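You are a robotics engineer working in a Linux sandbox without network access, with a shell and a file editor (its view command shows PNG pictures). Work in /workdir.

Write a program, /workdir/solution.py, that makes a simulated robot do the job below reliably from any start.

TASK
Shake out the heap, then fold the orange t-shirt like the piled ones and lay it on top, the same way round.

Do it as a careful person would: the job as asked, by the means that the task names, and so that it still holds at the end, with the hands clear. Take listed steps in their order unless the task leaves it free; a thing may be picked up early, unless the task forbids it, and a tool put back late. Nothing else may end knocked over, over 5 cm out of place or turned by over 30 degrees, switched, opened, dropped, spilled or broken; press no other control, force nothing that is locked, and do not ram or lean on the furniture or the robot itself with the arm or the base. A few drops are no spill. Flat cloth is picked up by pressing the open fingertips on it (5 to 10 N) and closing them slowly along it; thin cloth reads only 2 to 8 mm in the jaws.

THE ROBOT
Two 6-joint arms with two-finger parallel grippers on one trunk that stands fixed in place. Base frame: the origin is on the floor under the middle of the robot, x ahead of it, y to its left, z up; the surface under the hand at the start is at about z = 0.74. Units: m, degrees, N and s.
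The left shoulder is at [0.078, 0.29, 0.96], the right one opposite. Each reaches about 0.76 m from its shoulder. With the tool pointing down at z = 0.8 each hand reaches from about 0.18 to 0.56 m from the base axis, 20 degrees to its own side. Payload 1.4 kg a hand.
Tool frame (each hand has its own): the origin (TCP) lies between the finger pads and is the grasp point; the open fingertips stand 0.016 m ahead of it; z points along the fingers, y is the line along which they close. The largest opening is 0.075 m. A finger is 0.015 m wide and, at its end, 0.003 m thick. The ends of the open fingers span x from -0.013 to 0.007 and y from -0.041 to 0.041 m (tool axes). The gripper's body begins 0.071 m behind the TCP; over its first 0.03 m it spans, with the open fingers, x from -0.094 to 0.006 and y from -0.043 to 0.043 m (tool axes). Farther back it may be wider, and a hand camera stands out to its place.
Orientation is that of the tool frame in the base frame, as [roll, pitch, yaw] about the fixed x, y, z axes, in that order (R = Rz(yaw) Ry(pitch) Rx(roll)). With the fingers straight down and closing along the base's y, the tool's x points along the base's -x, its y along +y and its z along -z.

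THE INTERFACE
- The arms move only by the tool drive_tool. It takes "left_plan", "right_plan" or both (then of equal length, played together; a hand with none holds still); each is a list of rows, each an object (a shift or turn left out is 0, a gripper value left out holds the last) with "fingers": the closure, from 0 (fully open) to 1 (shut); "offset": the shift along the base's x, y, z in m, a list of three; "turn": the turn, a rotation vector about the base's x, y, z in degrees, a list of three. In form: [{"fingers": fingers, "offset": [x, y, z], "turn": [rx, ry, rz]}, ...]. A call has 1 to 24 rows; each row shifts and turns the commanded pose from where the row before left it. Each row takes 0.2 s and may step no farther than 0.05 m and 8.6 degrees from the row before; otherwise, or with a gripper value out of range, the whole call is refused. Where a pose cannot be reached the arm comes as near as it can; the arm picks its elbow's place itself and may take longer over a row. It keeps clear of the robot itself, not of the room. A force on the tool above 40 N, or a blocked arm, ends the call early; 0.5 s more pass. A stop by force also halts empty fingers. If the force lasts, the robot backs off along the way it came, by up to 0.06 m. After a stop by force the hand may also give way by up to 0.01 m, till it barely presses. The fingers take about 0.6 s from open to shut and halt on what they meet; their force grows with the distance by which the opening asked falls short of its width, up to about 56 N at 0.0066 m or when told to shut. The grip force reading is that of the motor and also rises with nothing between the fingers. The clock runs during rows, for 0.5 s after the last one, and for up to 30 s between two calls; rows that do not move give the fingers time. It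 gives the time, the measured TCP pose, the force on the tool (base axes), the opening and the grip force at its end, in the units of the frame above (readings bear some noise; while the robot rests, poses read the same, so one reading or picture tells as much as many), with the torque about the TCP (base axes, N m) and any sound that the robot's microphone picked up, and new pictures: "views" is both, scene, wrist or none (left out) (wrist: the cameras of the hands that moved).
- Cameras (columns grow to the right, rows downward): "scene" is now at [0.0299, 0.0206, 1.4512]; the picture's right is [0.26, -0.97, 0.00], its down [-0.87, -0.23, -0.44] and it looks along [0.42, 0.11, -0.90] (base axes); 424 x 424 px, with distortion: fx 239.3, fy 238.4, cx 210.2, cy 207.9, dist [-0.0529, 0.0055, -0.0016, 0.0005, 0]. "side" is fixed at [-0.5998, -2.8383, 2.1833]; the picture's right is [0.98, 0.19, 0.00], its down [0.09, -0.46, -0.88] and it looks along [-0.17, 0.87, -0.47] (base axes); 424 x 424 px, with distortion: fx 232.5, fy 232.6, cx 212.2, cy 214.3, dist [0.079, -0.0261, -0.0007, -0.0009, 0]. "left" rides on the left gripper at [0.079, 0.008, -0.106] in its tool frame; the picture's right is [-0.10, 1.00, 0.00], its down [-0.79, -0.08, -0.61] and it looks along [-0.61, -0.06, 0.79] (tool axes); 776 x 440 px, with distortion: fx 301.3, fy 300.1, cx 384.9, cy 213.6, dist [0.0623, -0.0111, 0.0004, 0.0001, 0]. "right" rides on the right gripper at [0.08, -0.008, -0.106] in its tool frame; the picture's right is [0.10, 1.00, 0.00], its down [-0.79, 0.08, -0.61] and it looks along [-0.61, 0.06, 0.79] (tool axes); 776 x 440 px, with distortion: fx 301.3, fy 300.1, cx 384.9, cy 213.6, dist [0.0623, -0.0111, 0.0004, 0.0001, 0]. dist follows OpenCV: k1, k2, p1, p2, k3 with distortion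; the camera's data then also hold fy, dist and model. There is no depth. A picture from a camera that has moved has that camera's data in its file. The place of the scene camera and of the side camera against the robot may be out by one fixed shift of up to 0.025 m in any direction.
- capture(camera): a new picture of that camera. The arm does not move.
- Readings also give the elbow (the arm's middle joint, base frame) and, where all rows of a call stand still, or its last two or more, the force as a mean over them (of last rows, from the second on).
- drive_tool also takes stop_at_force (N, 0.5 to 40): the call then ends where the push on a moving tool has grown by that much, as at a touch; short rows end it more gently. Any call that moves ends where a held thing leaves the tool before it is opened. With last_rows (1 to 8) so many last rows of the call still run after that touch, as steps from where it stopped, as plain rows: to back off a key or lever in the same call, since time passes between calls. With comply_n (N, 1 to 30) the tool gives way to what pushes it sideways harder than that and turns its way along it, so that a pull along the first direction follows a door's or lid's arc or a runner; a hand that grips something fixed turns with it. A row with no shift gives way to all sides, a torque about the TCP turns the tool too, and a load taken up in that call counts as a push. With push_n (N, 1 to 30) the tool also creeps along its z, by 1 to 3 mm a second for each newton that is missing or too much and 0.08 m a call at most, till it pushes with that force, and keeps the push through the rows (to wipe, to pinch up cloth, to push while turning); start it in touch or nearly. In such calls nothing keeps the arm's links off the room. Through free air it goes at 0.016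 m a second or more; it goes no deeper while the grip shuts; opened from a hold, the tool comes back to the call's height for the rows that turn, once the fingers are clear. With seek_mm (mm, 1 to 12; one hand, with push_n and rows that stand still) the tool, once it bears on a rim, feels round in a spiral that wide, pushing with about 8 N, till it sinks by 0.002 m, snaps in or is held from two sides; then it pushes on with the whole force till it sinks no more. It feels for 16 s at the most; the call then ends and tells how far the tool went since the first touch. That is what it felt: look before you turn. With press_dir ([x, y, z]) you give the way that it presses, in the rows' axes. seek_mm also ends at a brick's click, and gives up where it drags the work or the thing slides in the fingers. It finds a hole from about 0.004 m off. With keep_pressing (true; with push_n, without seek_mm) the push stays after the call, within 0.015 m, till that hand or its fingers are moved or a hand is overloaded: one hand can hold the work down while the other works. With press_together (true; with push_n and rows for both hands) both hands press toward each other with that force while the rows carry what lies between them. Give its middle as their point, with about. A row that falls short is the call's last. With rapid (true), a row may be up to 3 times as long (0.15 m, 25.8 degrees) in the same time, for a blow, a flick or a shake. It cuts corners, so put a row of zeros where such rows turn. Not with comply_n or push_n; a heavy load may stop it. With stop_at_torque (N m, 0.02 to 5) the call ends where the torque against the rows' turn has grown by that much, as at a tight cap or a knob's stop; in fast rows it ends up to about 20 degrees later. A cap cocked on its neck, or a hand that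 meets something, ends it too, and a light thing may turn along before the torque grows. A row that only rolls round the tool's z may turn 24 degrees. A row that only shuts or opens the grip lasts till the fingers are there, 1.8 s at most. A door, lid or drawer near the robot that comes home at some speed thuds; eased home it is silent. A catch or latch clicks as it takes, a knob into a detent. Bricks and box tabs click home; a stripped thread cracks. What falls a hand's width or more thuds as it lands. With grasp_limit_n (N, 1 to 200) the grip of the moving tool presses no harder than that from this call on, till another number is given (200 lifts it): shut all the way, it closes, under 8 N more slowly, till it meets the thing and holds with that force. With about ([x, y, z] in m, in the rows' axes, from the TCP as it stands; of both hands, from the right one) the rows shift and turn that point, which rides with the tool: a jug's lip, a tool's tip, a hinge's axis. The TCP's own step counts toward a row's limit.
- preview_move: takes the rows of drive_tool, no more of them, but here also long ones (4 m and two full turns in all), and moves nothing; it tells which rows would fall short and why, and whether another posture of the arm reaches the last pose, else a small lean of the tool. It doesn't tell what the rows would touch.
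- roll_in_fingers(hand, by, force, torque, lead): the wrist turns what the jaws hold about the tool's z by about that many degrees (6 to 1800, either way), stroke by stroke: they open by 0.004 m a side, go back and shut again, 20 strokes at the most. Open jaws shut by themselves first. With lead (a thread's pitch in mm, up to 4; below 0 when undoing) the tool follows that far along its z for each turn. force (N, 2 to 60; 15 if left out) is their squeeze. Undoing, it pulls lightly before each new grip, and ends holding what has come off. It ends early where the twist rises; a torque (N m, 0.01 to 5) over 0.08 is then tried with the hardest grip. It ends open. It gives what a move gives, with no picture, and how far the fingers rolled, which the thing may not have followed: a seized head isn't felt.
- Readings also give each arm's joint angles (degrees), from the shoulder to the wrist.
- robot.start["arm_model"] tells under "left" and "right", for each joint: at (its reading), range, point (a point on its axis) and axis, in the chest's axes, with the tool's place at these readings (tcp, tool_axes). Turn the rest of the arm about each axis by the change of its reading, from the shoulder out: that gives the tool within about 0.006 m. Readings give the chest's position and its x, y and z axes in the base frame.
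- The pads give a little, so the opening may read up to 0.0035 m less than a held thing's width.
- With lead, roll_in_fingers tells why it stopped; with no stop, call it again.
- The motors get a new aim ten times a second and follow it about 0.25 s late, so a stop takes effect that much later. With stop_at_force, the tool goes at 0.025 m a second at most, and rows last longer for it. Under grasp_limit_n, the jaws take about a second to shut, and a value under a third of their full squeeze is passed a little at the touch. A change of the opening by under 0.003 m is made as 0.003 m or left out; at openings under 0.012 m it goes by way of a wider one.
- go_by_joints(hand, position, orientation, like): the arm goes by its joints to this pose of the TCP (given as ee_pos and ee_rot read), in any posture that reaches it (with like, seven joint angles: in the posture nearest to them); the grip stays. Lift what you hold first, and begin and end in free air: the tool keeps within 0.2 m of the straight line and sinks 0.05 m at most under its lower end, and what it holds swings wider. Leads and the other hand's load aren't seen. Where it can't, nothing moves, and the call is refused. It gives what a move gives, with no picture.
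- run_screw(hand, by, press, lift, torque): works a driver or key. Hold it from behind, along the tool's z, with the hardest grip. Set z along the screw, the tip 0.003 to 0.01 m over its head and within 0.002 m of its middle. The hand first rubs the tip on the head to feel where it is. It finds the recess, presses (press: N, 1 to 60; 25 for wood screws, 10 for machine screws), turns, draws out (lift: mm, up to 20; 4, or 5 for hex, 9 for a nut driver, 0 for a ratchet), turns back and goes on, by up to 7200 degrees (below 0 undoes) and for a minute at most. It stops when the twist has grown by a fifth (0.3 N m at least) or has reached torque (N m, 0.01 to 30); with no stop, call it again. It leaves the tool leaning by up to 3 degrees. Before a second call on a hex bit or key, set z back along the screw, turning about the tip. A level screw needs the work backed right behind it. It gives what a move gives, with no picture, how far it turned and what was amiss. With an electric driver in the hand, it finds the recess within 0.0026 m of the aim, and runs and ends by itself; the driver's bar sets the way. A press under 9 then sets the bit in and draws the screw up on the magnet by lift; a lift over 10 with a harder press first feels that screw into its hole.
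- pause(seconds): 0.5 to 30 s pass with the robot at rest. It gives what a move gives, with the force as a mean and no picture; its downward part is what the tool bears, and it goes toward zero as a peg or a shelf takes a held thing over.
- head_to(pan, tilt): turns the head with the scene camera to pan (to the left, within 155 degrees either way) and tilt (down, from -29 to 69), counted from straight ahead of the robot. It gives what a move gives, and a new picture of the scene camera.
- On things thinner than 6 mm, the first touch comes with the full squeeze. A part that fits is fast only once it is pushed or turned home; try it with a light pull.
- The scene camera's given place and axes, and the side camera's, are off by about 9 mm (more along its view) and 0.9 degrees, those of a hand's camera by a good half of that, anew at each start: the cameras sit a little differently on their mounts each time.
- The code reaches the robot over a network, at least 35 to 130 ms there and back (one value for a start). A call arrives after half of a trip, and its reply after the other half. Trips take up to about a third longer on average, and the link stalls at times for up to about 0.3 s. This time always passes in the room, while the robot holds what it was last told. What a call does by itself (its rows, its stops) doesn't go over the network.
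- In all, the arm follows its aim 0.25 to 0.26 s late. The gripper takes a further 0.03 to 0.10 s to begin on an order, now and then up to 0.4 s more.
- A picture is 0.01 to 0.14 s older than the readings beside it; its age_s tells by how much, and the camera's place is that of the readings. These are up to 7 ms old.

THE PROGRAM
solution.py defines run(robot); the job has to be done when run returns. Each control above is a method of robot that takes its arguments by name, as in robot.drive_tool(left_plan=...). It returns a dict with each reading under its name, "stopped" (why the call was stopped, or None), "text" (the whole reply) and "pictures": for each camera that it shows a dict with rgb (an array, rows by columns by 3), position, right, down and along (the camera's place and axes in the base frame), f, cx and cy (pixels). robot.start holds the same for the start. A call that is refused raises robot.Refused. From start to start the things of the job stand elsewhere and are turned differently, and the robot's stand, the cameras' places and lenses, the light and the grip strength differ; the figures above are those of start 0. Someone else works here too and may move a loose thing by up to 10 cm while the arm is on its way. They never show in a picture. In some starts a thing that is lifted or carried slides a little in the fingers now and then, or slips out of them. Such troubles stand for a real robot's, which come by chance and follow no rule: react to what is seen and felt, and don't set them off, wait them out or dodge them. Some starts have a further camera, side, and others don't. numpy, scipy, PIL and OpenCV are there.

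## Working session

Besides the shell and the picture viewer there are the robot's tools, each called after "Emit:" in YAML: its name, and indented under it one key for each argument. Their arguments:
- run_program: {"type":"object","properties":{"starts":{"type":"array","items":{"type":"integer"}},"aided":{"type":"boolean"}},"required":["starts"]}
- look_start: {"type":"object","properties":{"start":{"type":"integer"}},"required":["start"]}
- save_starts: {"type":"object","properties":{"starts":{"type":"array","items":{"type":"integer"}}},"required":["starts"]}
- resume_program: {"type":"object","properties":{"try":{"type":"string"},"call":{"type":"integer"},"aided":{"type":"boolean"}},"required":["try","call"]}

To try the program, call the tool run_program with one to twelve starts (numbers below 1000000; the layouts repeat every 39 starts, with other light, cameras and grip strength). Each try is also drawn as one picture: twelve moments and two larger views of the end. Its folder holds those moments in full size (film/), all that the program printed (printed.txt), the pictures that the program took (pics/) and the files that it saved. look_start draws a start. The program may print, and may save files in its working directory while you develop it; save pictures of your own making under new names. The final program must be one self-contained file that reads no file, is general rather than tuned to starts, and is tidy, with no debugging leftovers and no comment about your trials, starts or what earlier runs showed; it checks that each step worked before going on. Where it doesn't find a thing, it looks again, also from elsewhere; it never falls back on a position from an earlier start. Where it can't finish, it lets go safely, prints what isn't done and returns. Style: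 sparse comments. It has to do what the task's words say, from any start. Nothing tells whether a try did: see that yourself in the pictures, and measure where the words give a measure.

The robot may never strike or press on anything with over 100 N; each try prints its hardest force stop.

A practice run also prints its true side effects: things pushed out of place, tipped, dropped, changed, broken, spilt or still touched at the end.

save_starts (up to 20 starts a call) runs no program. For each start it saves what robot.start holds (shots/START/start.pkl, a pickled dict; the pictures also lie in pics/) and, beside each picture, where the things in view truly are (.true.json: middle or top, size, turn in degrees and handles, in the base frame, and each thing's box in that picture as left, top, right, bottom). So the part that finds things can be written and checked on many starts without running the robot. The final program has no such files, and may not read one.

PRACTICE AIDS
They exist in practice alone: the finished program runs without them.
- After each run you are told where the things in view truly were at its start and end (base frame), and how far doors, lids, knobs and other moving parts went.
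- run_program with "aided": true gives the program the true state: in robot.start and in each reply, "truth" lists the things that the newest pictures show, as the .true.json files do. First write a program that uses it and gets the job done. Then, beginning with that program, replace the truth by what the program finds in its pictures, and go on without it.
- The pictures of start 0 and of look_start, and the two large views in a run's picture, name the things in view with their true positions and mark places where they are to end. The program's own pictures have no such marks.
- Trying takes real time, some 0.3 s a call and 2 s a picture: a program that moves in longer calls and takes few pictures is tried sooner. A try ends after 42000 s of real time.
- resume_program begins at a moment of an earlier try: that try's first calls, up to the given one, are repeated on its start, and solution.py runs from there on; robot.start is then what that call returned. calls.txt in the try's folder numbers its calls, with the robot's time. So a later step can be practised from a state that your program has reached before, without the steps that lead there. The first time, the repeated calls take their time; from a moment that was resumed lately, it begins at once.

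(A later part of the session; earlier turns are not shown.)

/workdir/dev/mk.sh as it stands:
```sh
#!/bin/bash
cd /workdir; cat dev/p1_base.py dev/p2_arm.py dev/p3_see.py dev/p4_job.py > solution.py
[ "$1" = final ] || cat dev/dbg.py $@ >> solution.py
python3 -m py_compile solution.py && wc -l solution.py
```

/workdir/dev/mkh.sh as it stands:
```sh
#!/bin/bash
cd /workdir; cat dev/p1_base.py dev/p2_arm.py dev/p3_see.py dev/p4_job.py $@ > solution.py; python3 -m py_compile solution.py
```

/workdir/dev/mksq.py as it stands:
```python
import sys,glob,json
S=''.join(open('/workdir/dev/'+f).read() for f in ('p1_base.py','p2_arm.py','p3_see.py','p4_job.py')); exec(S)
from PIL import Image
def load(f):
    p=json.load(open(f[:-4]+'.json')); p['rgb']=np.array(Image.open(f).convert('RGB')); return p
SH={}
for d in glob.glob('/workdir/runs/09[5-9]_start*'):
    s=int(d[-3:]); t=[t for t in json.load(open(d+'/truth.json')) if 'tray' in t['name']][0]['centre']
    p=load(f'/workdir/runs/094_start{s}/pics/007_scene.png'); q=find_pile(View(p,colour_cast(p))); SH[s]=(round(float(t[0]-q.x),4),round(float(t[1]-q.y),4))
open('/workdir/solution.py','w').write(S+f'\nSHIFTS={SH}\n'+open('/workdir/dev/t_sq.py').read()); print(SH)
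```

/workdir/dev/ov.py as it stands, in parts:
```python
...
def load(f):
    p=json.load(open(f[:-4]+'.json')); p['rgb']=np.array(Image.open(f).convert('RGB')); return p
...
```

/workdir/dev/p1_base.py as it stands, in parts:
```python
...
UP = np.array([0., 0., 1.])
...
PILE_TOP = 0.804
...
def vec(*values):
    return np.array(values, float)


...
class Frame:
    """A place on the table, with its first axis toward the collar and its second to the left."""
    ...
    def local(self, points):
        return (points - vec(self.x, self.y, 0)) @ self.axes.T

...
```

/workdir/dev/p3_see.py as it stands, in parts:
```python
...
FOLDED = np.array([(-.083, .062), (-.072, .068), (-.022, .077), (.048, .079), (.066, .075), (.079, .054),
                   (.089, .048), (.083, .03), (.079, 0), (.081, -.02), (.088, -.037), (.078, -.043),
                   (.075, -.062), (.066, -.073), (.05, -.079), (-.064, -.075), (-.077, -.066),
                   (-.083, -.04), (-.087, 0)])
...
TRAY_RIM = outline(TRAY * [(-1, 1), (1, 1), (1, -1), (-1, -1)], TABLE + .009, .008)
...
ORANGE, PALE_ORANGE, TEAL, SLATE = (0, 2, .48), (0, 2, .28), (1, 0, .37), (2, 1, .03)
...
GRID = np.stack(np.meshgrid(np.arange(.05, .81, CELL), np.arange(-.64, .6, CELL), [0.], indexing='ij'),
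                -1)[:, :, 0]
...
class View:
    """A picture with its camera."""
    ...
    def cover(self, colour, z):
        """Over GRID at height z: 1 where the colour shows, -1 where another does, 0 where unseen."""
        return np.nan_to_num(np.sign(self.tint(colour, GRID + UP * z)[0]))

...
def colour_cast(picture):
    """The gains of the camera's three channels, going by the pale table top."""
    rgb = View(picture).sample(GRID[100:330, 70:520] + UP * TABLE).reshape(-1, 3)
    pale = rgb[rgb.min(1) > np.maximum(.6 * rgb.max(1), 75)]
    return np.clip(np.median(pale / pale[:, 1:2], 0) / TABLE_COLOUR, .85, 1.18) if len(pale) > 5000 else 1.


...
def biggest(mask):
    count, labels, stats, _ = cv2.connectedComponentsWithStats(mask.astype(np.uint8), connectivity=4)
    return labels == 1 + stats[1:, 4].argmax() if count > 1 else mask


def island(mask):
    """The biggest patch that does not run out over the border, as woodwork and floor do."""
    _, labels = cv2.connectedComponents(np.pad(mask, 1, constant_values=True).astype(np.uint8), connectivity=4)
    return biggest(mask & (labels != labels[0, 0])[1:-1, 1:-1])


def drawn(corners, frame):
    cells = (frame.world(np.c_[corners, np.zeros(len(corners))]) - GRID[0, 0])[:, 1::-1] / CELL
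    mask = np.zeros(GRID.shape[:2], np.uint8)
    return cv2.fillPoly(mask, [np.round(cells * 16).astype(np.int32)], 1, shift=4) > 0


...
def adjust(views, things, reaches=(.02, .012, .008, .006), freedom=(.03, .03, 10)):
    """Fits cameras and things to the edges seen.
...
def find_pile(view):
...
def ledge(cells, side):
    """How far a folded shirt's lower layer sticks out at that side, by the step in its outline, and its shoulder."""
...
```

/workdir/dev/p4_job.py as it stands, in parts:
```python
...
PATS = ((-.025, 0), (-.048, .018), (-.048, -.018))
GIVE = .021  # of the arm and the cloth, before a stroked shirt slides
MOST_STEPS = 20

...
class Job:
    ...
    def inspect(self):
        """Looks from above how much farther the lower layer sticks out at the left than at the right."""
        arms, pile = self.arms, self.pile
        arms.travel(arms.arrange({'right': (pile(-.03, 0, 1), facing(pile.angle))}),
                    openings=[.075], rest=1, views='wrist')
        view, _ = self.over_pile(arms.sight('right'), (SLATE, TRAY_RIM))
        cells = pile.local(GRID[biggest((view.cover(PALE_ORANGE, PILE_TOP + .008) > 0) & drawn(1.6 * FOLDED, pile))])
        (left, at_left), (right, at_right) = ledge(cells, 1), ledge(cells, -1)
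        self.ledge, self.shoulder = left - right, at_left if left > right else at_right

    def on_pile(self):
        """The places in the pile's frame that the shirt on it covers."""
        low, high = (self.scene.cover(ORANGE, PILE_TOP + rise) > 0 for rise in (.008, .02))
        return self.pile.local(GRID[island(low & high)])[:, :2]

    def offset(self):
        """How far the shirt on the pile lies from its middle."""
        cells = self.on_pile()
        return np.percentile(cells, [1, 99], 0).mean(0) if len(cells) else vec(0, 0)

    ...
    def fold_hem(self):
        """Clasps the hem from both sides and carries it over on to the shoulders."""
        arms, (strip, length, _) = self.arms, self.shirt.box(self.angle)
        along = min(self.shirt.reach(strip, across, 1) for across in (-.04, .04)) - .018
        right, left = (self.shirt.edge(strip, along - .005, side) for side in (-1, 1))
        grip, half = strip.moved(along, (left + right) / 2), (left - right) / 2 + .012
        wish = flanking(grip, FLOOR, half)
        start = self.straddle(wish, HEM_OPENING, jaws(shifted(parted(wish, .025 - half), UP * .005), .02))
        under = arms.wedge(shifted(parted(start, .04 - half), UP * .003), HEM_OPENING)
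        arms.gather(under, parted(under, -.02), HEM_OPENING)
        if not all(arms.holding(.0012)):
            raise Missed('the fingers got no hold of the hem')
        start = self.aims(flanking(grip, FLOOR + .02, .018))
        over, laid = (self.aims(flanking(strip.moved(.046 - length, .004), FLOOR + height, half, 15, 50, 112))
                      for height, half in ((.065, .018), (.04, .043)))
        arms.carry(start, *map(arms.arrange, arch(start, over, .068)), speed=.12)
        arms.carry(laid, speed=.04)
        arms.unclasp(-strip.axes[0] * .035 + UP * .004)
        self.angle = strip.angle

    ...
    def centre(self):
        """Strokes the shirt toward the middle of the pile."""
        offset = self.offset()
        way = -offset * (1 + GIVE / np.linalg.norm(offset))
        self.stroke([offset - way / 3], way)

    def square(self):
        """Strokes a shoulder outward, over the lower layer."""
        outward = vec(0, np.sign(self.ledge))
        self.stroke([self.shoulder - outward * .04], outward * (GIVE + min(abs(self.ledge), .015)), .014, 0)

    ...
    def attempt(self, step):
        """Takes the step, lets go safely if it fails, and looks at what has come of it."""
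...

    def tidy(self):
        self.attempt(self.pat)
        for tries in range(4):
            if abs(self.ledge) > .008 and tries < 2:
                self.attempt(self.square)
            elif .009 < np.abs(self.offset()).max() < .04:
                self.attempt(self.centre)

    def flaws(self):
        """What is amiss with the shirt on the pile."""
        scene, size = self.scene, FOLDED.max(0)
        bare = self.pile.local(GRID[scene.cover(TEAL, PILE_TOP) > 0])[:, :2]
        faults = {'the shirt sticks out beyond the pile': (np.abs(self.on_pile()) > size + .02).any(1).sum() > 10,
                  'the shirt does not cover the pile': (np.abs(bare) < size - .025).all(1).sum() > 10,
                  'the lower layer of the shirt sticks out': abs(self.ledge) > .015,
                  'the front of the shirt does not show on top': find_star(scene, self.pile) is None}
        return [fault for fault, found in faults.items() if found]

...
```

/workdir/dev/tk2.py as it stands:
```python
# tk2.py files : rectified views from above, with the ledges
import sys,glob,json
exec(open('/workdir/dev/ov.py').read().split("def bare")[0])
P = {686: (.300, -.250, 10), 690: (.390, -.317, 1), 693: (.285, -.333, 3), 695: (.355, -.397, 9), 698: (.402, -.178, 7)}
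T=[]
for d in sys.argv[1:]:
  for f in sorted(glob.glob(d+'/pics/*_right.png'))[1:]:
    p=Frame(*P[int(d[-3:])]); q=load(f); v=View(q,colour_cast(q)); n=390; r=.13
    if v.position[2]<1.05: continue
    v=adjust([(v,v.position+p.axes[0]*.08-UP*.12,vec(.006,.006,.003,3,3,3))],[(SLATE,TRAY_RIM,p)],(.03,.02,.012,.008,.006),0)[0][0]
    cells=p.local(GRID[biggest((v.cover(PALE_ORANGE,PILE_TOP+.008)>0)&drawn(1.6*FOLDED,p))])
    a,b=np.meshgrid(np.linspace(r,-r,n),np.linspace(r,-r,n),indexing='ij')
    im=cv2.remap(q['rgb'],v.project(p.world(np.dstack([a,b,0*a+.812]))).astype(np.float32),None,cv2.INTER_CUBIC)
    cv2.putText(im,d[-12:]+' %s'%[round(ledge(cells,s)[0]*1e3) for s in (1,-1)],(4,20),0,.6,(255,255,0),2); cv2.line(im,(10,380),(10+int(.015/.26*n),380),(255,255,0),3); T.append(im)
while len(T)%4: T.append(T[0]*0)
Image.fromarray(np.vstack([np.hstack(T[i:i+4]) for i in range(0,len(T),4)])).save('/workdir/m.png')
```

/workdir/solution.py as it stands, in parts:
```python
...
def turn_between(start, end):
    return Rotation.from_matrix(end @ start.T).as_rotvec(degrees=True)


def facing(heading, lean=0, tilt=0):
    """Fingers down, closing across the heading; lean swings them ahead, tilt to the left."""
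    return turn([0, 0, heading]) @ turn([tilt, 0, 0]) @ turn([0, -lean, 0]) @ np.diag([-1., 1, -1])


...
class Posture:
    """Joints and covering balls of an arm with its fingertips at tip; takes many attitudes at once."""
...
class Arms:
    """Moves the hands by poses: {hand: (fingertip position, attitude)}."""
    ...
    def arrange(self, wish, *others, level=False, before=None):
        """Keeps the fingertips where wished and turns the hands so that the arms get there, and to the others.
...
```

View /workdir/m.png

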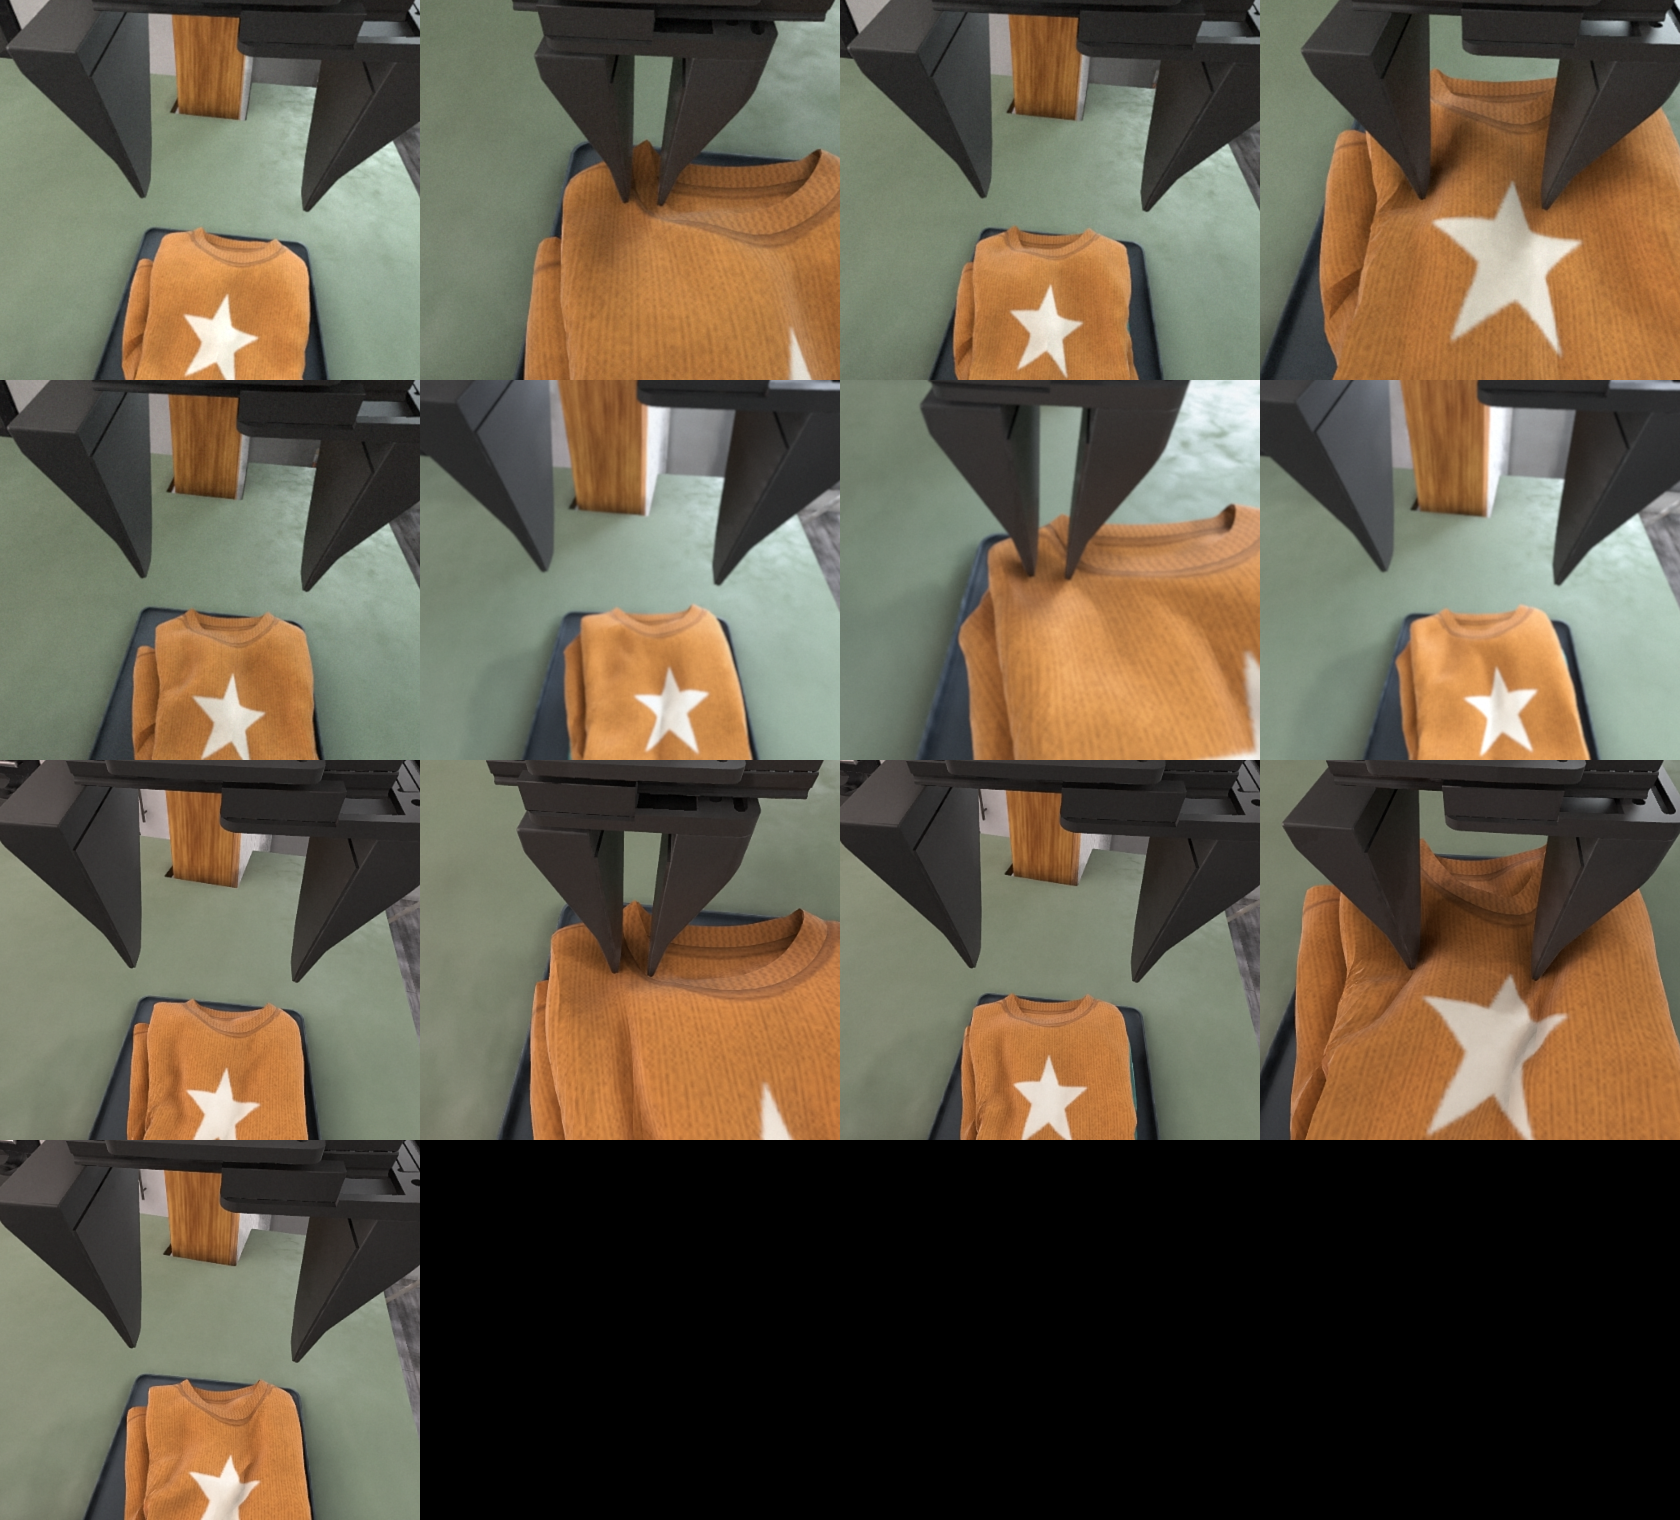

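```bash
cd /workdir; cat > dev/cn.py <<'E'
# cn.py dirs : offsets as the head saw them, after drape, pat and each centring stroke
import sys,glob,json,os
exec(open('/workdir/dev/ov.py').read().split("def bare")[0])
def one(d):
    fs=sorted(glob.glob(d+'/pics/*_scene.png')); last=load(fs[-1]); cast=colour_cast(last)
    n=max(int(f[-12:-9]) for f in glob.glob(d+'/pics/*_left.png'))
    pile=find_pile(View(load(fs[2]),cast)); out=''
    for f in fs:
        if int(f[-13:-10])<=n: continue
        w=View(load(f),cast); c=pile.local(GRID[island((w.cover(ORANGE,PILE_TOP+.008)>0)&(w.cover(ORANGE,PILE_TOP+.02)>0))])[:,:2]*1e3
        if len(c): q=np.percentile(c,[1,99],0); out+=' | off %3.0f %3.0f (%3.0f x %3.0f)'%(*q.mean(0),*(q[1]-q[0]))
    return d[5:]+out
with Pool(4) as p: print('\n'.join(p.map(one,sys.argv[1:])))
E
python3 dev/cn.py runs/094_start* runs/076_start*; for d in runs/093_start*; do echo $d $(grep END $d/printed.txt); done; python3 - <<'E'
import sys,glob,re,ast
sys.path.insert(0,'/workdir/dev'); from sv import *
import vis
for d in sorted(glob.glob('/workdir/runs/093_start*')):
    L=open(d+'/log.txt').read()
    own=Frame(*map(float,re.findall(r'see: pile \(([^)]*)\)',L)[-1].split())); p=Frame(*map(float,re.findall(r'pile \(([^)]*)\)',''.join(l for l in L.split('\n') if ' T c' in l))[-1].split()))
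    w=load(sorted(glob.glob(d+'/see*.npz'))[-1]); c=own.local(GRID[island((w.cover(ORANGE,PILE_TOP+.008)>0)&(w.cover(ORANGE,PILE_TOP+.02)>0))])[:,:2]*1e3; q=np.percentile(c,[1,99],0)
    r=vis.load(sorted(glob.glob(d+'/pics/*_right.png'))[-2]); v=View(r,colour_cast(r))
    v=adjust([(v,v.position+p.axes[0]*.08-UP*.12,vec(.006,.006,.003,3,3,3))],[(SLATE,TRAY_RIM,own)],(.03,.02,.012,.008,.006),0)[0][0]
    t=own.local(GRID[biggest((v.cover(PALE_ORANGE,PILE_TOP+.012)>0)&drawn(1.6*FOLDED,p))])[:,:2]*1e3
    k=(p.local(np.array(ast.literal_eval(re.findall(r'corners (\[\[.*?\]\])',L)[-1])))[:,:2]*1e3).round()
    print(d[-3:],'head',q.T.round().tolist(),q.mean(0).round(),'top',t.min(0).round(),t.max(0).round(),((t.min(0)+t.max(0))/2).round(),'true corners',k.min(0),k.max(0),(k.min(0)+k.max(0))/2)
E
```

```text
094_start685 | off   6  -6 (147 x 150) | off  -1  -7 (160 x 152)
094_start686 | off   4   5 (157 x 165) | off  -3   5 (163 x 165) | off   1  -7 (163 x 164)
094_start687 | off  -1   3 (166 x 153) | off  -5   3 (170 x 153)
094_start688 | off   1   3 (165 x 153) | off  -1   2 (170 x 154)
094_start689 | off   2  -4 (144 x 151) | off  -4  -4 (155 x 153)
094_start690 | off  -1  -7 (160 x 162) | off  -6  -7 (165 x 162)
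094_start693 | off   3   4 (164 x 164) | off  -4   4 (168 x 165)
094_start694 | off   5   2 (161 x 141) | off   2   2 (165 x 142)
094_start695 | off  -8  11 (148 x 129) | off -10  11 (153 x 130) | off  -6   4 (151 x 133)
094_start696 | off   2   8 (171 x 147) | off  -3   9 (175 x 147)
094_start697 | off   5  -4 (151 x 156) | off   3  -4 (153 x 156)
094_start698 | off   4  11 (156 x 160) | off  -4  12 (160 x 157) | off   1  -4 (160 x 159)
076_start663 | off   6   2 (161 x 158) | off   5   3 (166 x 158)
076_start664 | off   8  -3 (155 x 160) | off   6  -2 (161 x 161)
076_start665 | off  10  -3 (150 x 167) | off   7  -2 (156 x 167)
076_start666 | off  -4  -0 (156 x 144) | off  -6  -0 (156 x 144)
076_start667 | off   2  -5 (159 x 148) | off   0  -4 (163 x 149)
076_start668 | off  -0  -3 (168 x 171) | off  -4  -3 (173 x 170) | off  -0  -1 (168 x 171)
076_start669 | off   9  -2 (149 x 160) | off   4  -1 (160 x 157)
076_start670 | off  11  -0 (153 x 157) | off   7   3 (161 x 151)
076_start671 | off   3  -4 (149 x 158) | off  -4  -4 (162 x 157)
076_start672 | off   8   1 (140 x 152) | off   1   0 (152 x 151)
076_start673 | off  11   6 (148 x 156) | off   5   6 (160 x 158)
076_start674 | off   8   2 (148 x 155) | off   4   1 (158 x 156)
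runs/093_start675
runs/093_start676 END c [-5. 5.] top 0.841 neck [89. 5.]
runs/093_start677 END c [-2. 2.] top 0.839 neck [93. 1.]
runs/093_start678 END c [7. 5.] top 0.841 neck [94. -4.]
runs/093_start679
runs/093_start680 END c [ 7. -8.] top 0.843 neck [96. 8.]
runs/093_start681 END c [-8. 0.] top 0.843 neck [93. -5.]
runs/093_start682 END c [-1. -2.] top 0.837 neck [91. -9.]
runs/093_start683 END c [-6. 2.] top 0.84 neck [95. -0.]
runs/093_start684 END c [ -4. -10.] top 0.841 neck [90. -6.]
runs/093_start691 END c [ 3. -2.] top 0.844 neck [94. -5.]
runs/093_start692
675 head [[-89.0, 79.0], [-70.0, 76.0]] [-5.  3.] top [-97. -78.] [87. 81.] [-5.  1.] true corners [-87. -75.] [86. 86.] [-0.5  5.5]
676 head [[-84.0, 84.0], [-65.0, 77.0]] [0. 6.] top [-85. -84.] [92. 76.] [ 3. -4.] true corners [-82. -80.] [82. 79.] [ 0.  -0.5]
677 head [[-82.0, 87.0], [-68.0, 76.0]] [2. 4.] top [-85. -76.] [91. 83.] [3. 4.] true corners [-81. -76.] [93. 68.] [ 6. -4.]
678 head [[-75.0, 74.0], [-78.0, 81.0]] [-1.  2.] top [-77. -85.] [90. 90.] [6. 2.] true corners [-80. -91.] [90. 82.] [ 5.  -4.5]
679 head [[-87.0, 80.0], [-77.0, 79.0]] [-4.  1.] top [-93. -86.] [90. 81.] [-1. -3.] true corners [-89. -83.] [80. 73.] [-4.5 -5. ]
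680 head [[-75.0, 86.0], [-75.0, 80.0]] [6. 3.] top [-83. -82.] [85. 82.] [ 1. -0.] true corners [-74. -78.] [99. 84.] [12.5  3. ]
681 head [[-88.0, 81.0], [-69.0, 74.0]] [-3.  3.] top [-99. -81.] [89. 83.] [-5.  1.] true corners [-90. -82.] [85. 71.] [-2.5 -5.5]
682 head [[-81.0, 73.0], [-80.0, 74.0]] [-4. -3.] top [-83. -93.] [92. 76.] [ 5. -8.] true corners [ -85. -103.] [84. 78.] [ -0.5 -12.5]
683 head [[-85.0, 79.0], [-73.0, 72.0]] [-3. -1.] top [-91. -83.] [91. 79.] [ 0. -2.] true corners [-85. -86.] [88. 77.] [ 1.5 -4.5]
684 head [[-87.0, 77.0], [-78.0, 72.0]] [-5. -3.] top [-90. -90.] [93. 75.] [ 1. -8.] true corners [-93. -92.] [81. 75.] [-6.  -8.5]
691 head [[-77.0, 72.0], [-76.0, 83.0]] [-3.  3.] top [-83. -83.] [91. 87.] [4. 2.] true corners [-81. -74.] [98. 63.] [ 8.5 -5.5]
692 head [[-74.0, 82.0], [-79.0, 70.0]] [ 4. -4.] top [-85. -88.] [83. 79.] [-1. -5.] true corners [-76. -91.] [95. 73.] [ 9.5 -9. ]
```

```bash
cd /workdir; python3 - <<'E'
def sub(f,a,b):
    s=open(f).read(); assert s.count(a)==1,(a,s.count(a)); open(f,'w').write(s.replace(a,b))
def between(f,a,b,new):
    s=open(f).read(); i=s.index(a); j=s.index(b,i); open(f,'w').write(s[:i]+new+s[j:])
f='dev/p4_job.py'
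sub(f,"GIVE = .021  # of the arm and the cloth, before a stroked shirt slides\n","")
sub(f,"way = -offset * (1 + GIVE / np.linalg.norm(offset))","way = -offset * (1 + .018 / np.linalg.norm(offset))  # the arm and the cloth give before the shirt slides")
sub(f,"outward * (GIVE + min(abs(self.ledge), .015)), .014, 0)","outward * min(abs(self.ledge) + .013, .03), .014, 0)")
sub(f,'"""Looks from above how much farther the lower layer sticks out at the left than at the right."""','"""Looks from above how far the lower layer of the shirt on the pile sticks out, counted to the left."""')
sub(f,"self.ledge, self.shoulder = left - right, at_left if left > right else at_right","self.ledge, self.shoulder = (left, at_left) if left > right else (-right, at_right)")
sub(f,'''        """How far the shirt on the pile lies from its middle."""''','''        """How far the shirt on the pile lies from its middle, allowing for its left flank, which the head sees."""''')
sub(f,"[1, 99], 0).mean(0) if len","[1, 99], 0).mean(0) - (0, .004) if len")
between(f,"    def tidy(","    def flaws(",'''    def tidy(self):
        self.attempt(self.pat)
        for _ in range(3):
            if .011 < np.abs(self.offset()).max() < .04:
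                self.attempt(self.centre)
        for most in (.009, .013):
            if abs(self.ledge) > most and np.sign(self.ledge) * self.offset()[1] < .009:
                self.attempt(self.square)

''')
sub(f,".046 - length, .004)",".046 - length, .002)")
E
python3 dev/mksq.py; diff dev/p4_094.py dev/p4_job.py; awk 'length>120' dev/p[1-4]_[a-z]*.py | head -3
```

```text
{695: (-0.0043, 0.0013), 693: (-0.0177, 0.0166), 698: (-0.0133, 0.0179), 690: (-0.0188, -0.013), 686: (-0.0087, 0.0264)}
75,76c75,76
<         self.scene = self.shirt = self.pile = self.cameras = None
<         self.state, self.angle, self.misses = HEAP, 0, 0
---
>         self.scene = self.shirt = self.pile = self.cameras = self.shoulder = None
>         self.state, self.angle, self.misses, self.ledge = HEAP, 0, 0, 0
178a179,185
>     def over_pile(self, sight, *marks):
>         """A view of the right hand, set right by these coloured edges of the pile, and the hand's place over it."""
>         view, tip = self.cameras['right'].view(*sight), sight[1]
>         things = [(colour, edges, self.pile) for colour, edges in marks]
>         true = adjust([(view, tip, vec(.006, .006, .003, 3, 3, 3))], things, (.03, .02, .012, .008, .006), 0)[0][0]
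>         return true, self.pile.local(true.position + true.axes @ view.axes.T @ (tip - view.position))
> 
184c191
<         view, tip = self.cameras['right'].view(*arms.sight('right')), arms.pose('right')[0]
---
>         sight = arms.sight('right')
186,188c193,203
<         things = [(TEAL, NEAR_EDGES, self.pile), (SLATE, TRAY_EDGES, self.pile)]
<         true = adjust([(view, tip, vec(.006, .006, .003, 3, 3, 3))], things, (.03, .02, .012, .008, .006), 0)[0][0]
<         return true, self.pile.local(true.position + true.axes @ view.axes.T @ (tip - view.position))
---
>         return self.over_pile(sight, (TEAL, NEAR_EDGES), (SLATE, TRAY_EDGES))
> 
>     def inspect(self):
>         """Looks from above how far the lower layer of the shirt on the pile sticks out, counted to the left."""
>         arms, pile = self.arms, self.pile
>         arms.travel(arms.arrange({'right': (pile(-.03, 0, 1), facing(pile.angle))}),
>                     openings=[.075], rest=1, views='wrist')
>         view, _ = self.over_pile(arms.sight('right'), (SLATE, TRAY_RIM))
>         cells = pile.local(GRID[biggest((view.cover(PALE_ORANGE, PILE_TOP + .008) > 0) & drawn(1.6 * FOLDED, pile))])
>         (left, at_left), (right, at_right) = ledge(cells, 1), ledge(cells, -1)
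>         self.ledge, self.shoulder = (left, at_left) if left > right else (-right, at_right)
196c211
<         """How far the shirt on the pile lies from its middle."""
---
>         """How far the shirt on the pile lies from its middle, allowing for its left flank, which the head sees."""
198c213
<         return np.percentile(cells, [1, 99], 0).mean(0) if len(cells) else vec(0, 0)
---
>         return np.percentile(cells, [1, 99], 0).mean(0) - (0, .004) if len(cells) else vec(0, 0)
279c294
<     def stroke(self, spots, way):
---
>     def stroke(self, spots, way, opening=.056, height=.007):
282c297
<         wishes = [{'right': (self.pile(*spot, PILE_TOP + .007), facing(self.pile.angle, -10))} for spot in spots]
---
>         wishes = [{'right': (self.pile(*spot, PILE_TOP + height), facing(self.pile.angle, -10))} for spot in spots]
286c301
<             arms.go(shifted(down, UP * .06), openings=[.056])
---
>             arms.go(shifted(down, UP * .06), openings=[opening])
289a305
>         self.inspect()
437c453
<         over, laid = (self.aims(flanking(strip.moved(.046 - length, .004), FLOOR + height, half, 15, 50, 112))
---
>         over, laid = (self.aims(flanking(strip.moved(.046 - length, .002), FLOOR + height, half, 15, 50, 112))
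504c520
<         way = -offset * (1 + .021 / np.linalg.norm(offset))  # the arm and the cloth give before the shirt slides
---
>         way = -offset * (1 + .018 / np.linalg.norm(offset))  # the arm and the cloth give before the shirt slides
506a523,527
>     def square(self):
>         """Strokes a shoulder outward, over the lower layer."""
>         outward = vec(0, np.sign(self.ledge))
>         self.stroke([self.shoulder - outward * .04], outward * min(abs(self.ledge) + .013, .03), .014, 0)
> 
527a549,557
>     def tidy(self):
>         self.attempt(self.pat)
>         for _ in range(3):
>             if .011 < np.abs(self.offset()).max() < .04:
>                 self.attempt(self.centre)
>         for most in (.009, .013):
>             if abs(self.ledge) > most and np.sign(self.ledge) * self.offset()[1] < .009:
>                 self.attempt(self.square)
> 
533a564
>                   'the lower layer of the shirt sticks out': abs(self.ledge) > .015,
546,549c577
<                 self.attempt(self.pat)
<                 for _ in range(3):
<                     if .009 < np.abs(self.offset()).max() < .04:
<                         self.attempt(self.centre)
---
>                 self.tidy()
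        self.carry(over(back + (end - back) * .4, h - .01, P['taper'] / 2), over(back + (end - back) * .75, h / 2 + .01),
        self.carry(*[flanking(grip.toward(place, share), .9, half + .004, 50) for share in (.25, .5, .75, 1)], speed=.15)
P = dict(height=.132, dip=0, hem_open=.036, hem_end=-10, hem_in=.03, lay_angle=-25, shake=1, waist=-.039, side=.085, near=.028, far=.088,
```

Emit:
resume_program:
  try: "094_start693"
  call: 110
  aided: true

```text
start 693: the program ran to its end; ended at 292 s after 13 calls; force stops 0; side effects: none; picture: runs/113_start693/film.png
truly, at the start (base frame, m): orange baby t-shirt middle [0.396, 0.023, 0.742], its own corners (two of the hem, then the upper outer ends) [[0.25, 0.196, 0.742], [0.188, -0.066, 0.744], [0.434, -0.2, 0.743], [0.53, 0.206, 0.743]], the middle of its top edge [0.553, -0.014, 0.742], 100% lying open; folded teal t-shirt middle [0.285, -0.333, 0.794], turned -87.0 degrees; folded blue t-shirt middle [0.29, -0.33, 0.774], turned -86.0 degrees; folded cream t-shirt middle [0.287, -0.334, 0.754], turned -88.0 degrees; clothes tray middle [0.286, -0.333, 0.746], turned -87.0 degrees
truly, at the end (base frame, m): orange baby t-shirt middle [0.278, -0.328, 0.818], its own corners (two of the hem, then the upper outer ends) [[0.328, -0.28, 0.806], [0.347, -0.373, 0.805], [0.3, -0.325, 0.831], [0.29, -0.299, 0.821]], the middle of its top edge [0.37, -0.323, 0.806], 30% lying open; folded teal t-shirt middle [0.285, -0.333, 0.794], turned -87.0 degrees; folded blue t-shirt middle [0.29, -0.33, 0.774], turned -86.0 degrees; folded cream t-shirt middle [0.287, -0.334, 0.754], turned -88.0 degrees; clothes tray middle [0.286, -0.333, 0.746], turned -87.0 degrees
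pat
ledge 18 [61. 70.]
   corners [[-88.0, 57.0], [-82.0, -68.0], [67.0, -90.0], [76.0, 71.0]] neck [ 83. -14.] hem [[48.0, 42.0], [60.0, -45.0]] top 0.842
   teal [0. 0.] 0.0
   offset [-3.  0.]
square
   tip [ 64.  54. 808.] aim [ 61.  60. 804.] [0.1, -2.3, 2.4]
ledge 5 [60. 86.]
   corners [[-90.0, 56.0], [-69.0, -72.0], [74.0, -81.0], [74.0, 84.0]] neck [85.  6.] hem [[46.0, 51.0], [60.0, -43.0]] top 0.843
   teal [0. 0.] 0.0
   offset [-0.  6.]
[]
```

Emit:
resume_program:
  try: "094_start698"
  call: 121
  aided: true

```text
start 698: the program ran to its end; ended at 325 s after 13 calls; force stops 0; side effects: none; picture: runs/114_start698/film.png
truly, at the start (base frame, m): orange baby t-shirt middle [0.383, 0.26, 0.742], its own corners (two of the hem, then the upper outer ends) [[0.196, 0.389, 0.742], [0.205, 0.12, 0.744], [0.477, 0.054, 0.743], [0.463, 0.472, 0.743]], the middle of its top edge [0.543, 0.265, 0.742], 100% lying open; folded teal t-shirt middle [0.398, -0.169, 0.794], turned -84.0 degrees; folded blue t-shirt middle [0.403, -0.163, 0.774], turned -83.0 degrees; folded cream t-shirt middle [0.401, -0.168, 0.754], turned -85.0 degrees; clothes tray middle [0.399, -0.168, 0.746], turned -84.0 degrees
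truly, at the end (base frame, m): orange baby t-shirt middle [0.397, -0.179, 0.817], its own corners (two of the hem, then the upper outer ends) [[0.451, -0.088, 0.805], [0.462, -0.193, 0.809], [0.388, -0.209, 0.813], [0.413, -0.178, 0.809]], the middle of its top edge [0.491, -0.163, 0.805], 29% lying open
pat
ledge 10 [58. 71.]
   corners [[-79.0, 43.0], [-71.0, -85.0], [98.0, -75.0], [71.0, 70.0]] neck [ 91. -14.] hem [[62.0, 66.0], [61.0, -33.0]] top 0.838
   teal [ 3. -9.] 1.0
   offset [ 2. -7.]
square
   tip [ 58.  52. 811.] aim [ 58.  54. 804.] [-4.9, -2.3, 0.1]
ledge 10 [63. 78.]
   corners [[-82.0, 46.0], [-68.0, -83.0], [100.0, -66.0], [70.0, 79.0]] neck [93. -4.] hem [[61.0, 75.0], [61.0, -31.0]] top 0.839
   teal [ 3. -9.] 1.0
   offset [ 3. -2.]
[]
```

Emit:
resume_program:
  try: "094_start686"
  call: 125
  aided: true

```text
start 686: the program ran to its end; ended at 330 s after 13 calls; force stops 0; side effects: none; picture: runs/115_start686/film.png
truly, at the start (base frame, m): orange baby t-shirt middle [0.384, 0.219, 0.742], its own corners (two of the hem, then the upper outer ends) [[0.174, 0.303, 0.742], [0.243, 0.043, 0.744], [0.522, 0.039, 0.743], [0.416, 0.443, 0.743]], the middle of its top edge [0.54, 0.26, 0.742], 100% lying open; folded teal t-shirt middle [0.296, -0.242, 0.794], turned -81.0 degrees; folded blue t-shirt middle [0.3, -0.235, 0.774], turned -80.0 degrees; folded cream t-shirt middle [0.298, -0.239, 0.754], turned -81.0 degrees; clothes tray middle [0.297, -0.241, 0.746], turned -81.0 degrees
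truly, at the end (base frame, m): orange baby t-shirt middle [0.293, -0.244, 0.818], its own corners (two of the hem, then the upper outer ends) [[0.334, -0.191, 0.806], [0.384, -0.283, 0.809], [0.299, -0.217, 0.829], [0.332, -0.255, 0.813]], the middle of its top edge [0.379, -0.227, 0.806], 29% lying open; folded teal t-shirt middle [0.3, -0.25, 0.794], turned -80.0 degrees; folded blue t-shirt middle [0.304, -0.243, 0.774], turned -79.0 degrees; folded cream t-shirt middle [0.302, -0.246, 0.754], turned -81.0 degrees; clothes tray middle [0.297, -0.241, 0.746], turned -81.0 degrees
pat
ledge 15 [55. 73.]
   corners [[-82.0, 59.0], [-77.0, -69.0], [75.0, -74.0], [70.0, 78.0]] neck [77. -6.] hem [[54.0, 36.0], [72.0, -53.0]] top 0.842
   teal [0. 0.] 0.0
   offset [-0. -2.]
square
   tip [ 54.  55. 809.] aim [ 55.  61. 804.] [-1.8, -2.9, 2.4]
ledge 5 [58. 87.]
   corners [[-87.0, 60.0], [-66.0, -72.0], [78.0, -70.0], [65.0, 95.0]] neck [82.  9.] hem [[44.0, 52.0], [77.0, -47.0]] top 0.839
   teal [0. 0.] 0.0
   offset [2. 7.]
['the shirt sticks out beyond the pile']
```

Emit:
resume_program:
  try: "094_start695"
  call: 124
  aided: true

```text
start 695: the program ran to its end; ended at 329 s after 5 calls; force stops 0; side effects: none; picture: runs/116_start695/film.png
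truly, at the start (base frame, m): orange baby t-shirt middle [0.428, 0.046, 0.742], its own corners (two of the hem, then the upper outer ends) [[0.211, 0.111, 0.742], [0.303, -0.142, 0.744], [0.582, -0.12, 0.743], [0.439, 0.273, 0.743]], the middle of its top edge [0.58, 0.101, 0.742], 100% lying open; folded teal t-shirt middle [0.352, -0.393, 0.794], turned -81.0 degrees; folded blue t-shirt middle [0.356, -0.386, 0.774], turned -80.0 degrees; folded cream t-shirt middle [0.354, -0.39, 0.754], turned -81.0 degrees; clothes tray middle [0.353, -0.392, 0.746], turned -81.0 degrees
truly, at the end (base frame, m): orange baby t-shirt middle [0.354, -0.394, 0.817], its own corners (two of the hem, then the upper outer ends) [[0.406, -0.369, 0.814], [0.412, -0.428, 0.813], [0.398, -0.375, 0.825], [0.361, -0.399, 0.809]], the middle of its top edge [0.448, -0.387, 0.797], 30% lying open; folded teal t-shirt middle [0.355, -0.397, 0.794], turned -81.0 degrees; folded blue t-shirt middle [0.359, -0.39, 0.774], turned -80.0 degrees; folded cream t-shirt middle [0.357, -0.393, 0.754], turned -81.0 degrees; clothes tray middle [0.353, -0.392, 0.746], turned -81.0 degrees
pat
ledge 4 [63. 67.]
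   corners [[-78.0, 69.0], [-89.0, -53.0], [75.0, -91.0], [100.0, 63.0]] neck [93. -5.] hem [[55.0, 20.0], [51.0, -40.0]] top 0.84
   teal [0. 0.] 0.0
   offset [-5.  4.]
[]
```

```bash
cd /workdir; python3 dev/tk2.py runs/11[3-6]_*
```

```text
(no output)
```

View /workdir/m.png

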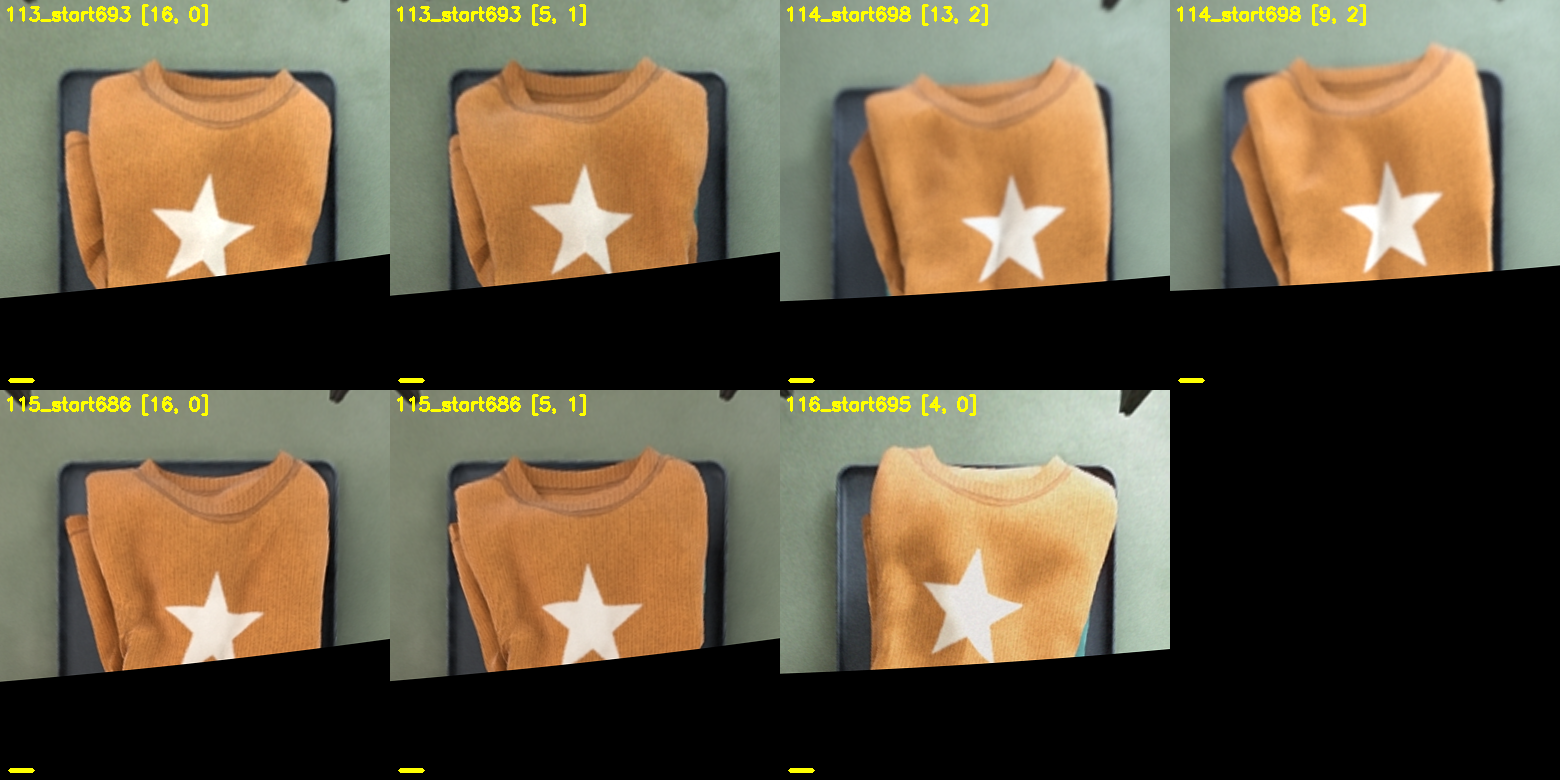

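```bash
cd /workdir; python3 - <<'E'
def sub(f,a,b):
    s=open(f).read(); assert s.count(a)==1,(a,s.count(a)); open(f,'w').write(s.replace(a,b))
f='dev/p4_job.py'
sub(f,"min(abs(self.ledge) + .013, .03), .014, 0)",".025, .014, 0)")
sub(f,"for most in (.009, .013):","for most in (.01, .013):")
sub(f,'''        """How far the shirt on the pile lies from its middle, allowing for its left flank, which the head sees."""''','''        """How far the shirt on the pile lies from its middle."""''')
sub(f,"[1, 99], 0).mean(0) - (0, .004) if len","[1, 99], 0).mean(0) if len")
sub(f,'''"""The places in the pile's frame that the shirt on it covers."""''','''"""The places in the pile's frame that the shirt on it covers, allowing for the flank that the head sees."""''')
sub(f,"return self.pile.local(GRID[island(low & high)])[:, :2]","return self.pile.local(GRID[island(low & high)])[:, :2] - (0, .004)")
sub(f,"> size + .02).any(1)","> size + .025).any(1)")
sub(f,"outward * .025, .014, 0)","outward * .025, opening=.014, height=0)")
E
bash dev/mk.sh final; awk 'length>120' solution.py; python3 -m pyflakes solution.py 2>&1 | head; cp solution.py dev/final_117.py; cp dev/p4_job.py dev/p4_117.py; cp dev/p3_see.py dev/p3_117.py
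python3 - <<'E'
import sys; sys.path.insert(0,'/workdir')
from solution import *
A=Arms.__new__(Arms)
for x,y,a in [(.28,-.16,15),(.28,-.33,3),(.29,-.24,-27),(.32,-.41,27),(.39,-.16,15),(.42,-.23,-27),(.49,-.38,9),(.49,-.2,-20),(.43,-.41,27),(.43,-.41,-27)]:
    p=A.pile=Frame(x,y,a); tip,att=A.arrange({'right':(p(-.03,0,1),facing(a))})['right']; P=Posture('right',tip,att)
    print(x,y,a,turn_between(facing(a),att).round(),P.joints.round(),P.slack.round())
print(ledge(np.zeros((0,3)),1))
E
```

```text
1408 solution.py
python3.13: No module named pyflakes
0.28 -0.16 15 [  3. -10.   0.] [ 34.  -8. 103.  76.  -3.  19.] 7.0
0.28 -0.33 3 [  1. -10.   0.] [ -9. -17. 110.  77.   2. -12.] 6.0
0.29 -0.24 -27 [ 8. -4.  0.] [  7. -10. 106.  79.   7.  34.] 4.0
0.32 -0.41 27 [-8. -4. -0.] [-17.  -2.  99.  77.  -6. -44.] 6.0
0.39 -0.16 15 [  3. -10.   0.] [23. 13. 81. 76. -1.  8.] 7.0
0.42 -0.23 -27 [ 6. -9.  0.] [ 7. 15. 79. 76.  5. 34.] 7.0
0.49 -0.38 9 [  2. -15.   0.] [-12.  28.  61.  77.   5. -21.] 6.0
0.49 -0.2 -20 [  5. -12.   1.] [11. 30. 58. 79.  3. 31.] 4.0
0.43 -0.41 27 [-6. -9. -0.] [-14.  19.  74.  77.  -4. -40.] 6.0
0.43 -0.41 -27 [-5. -9. -0.] [-16.  20.  72.  78.  -2.  11.] 5.0
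(np.float64(0.0), array([-0.03,  0.  ]))
```

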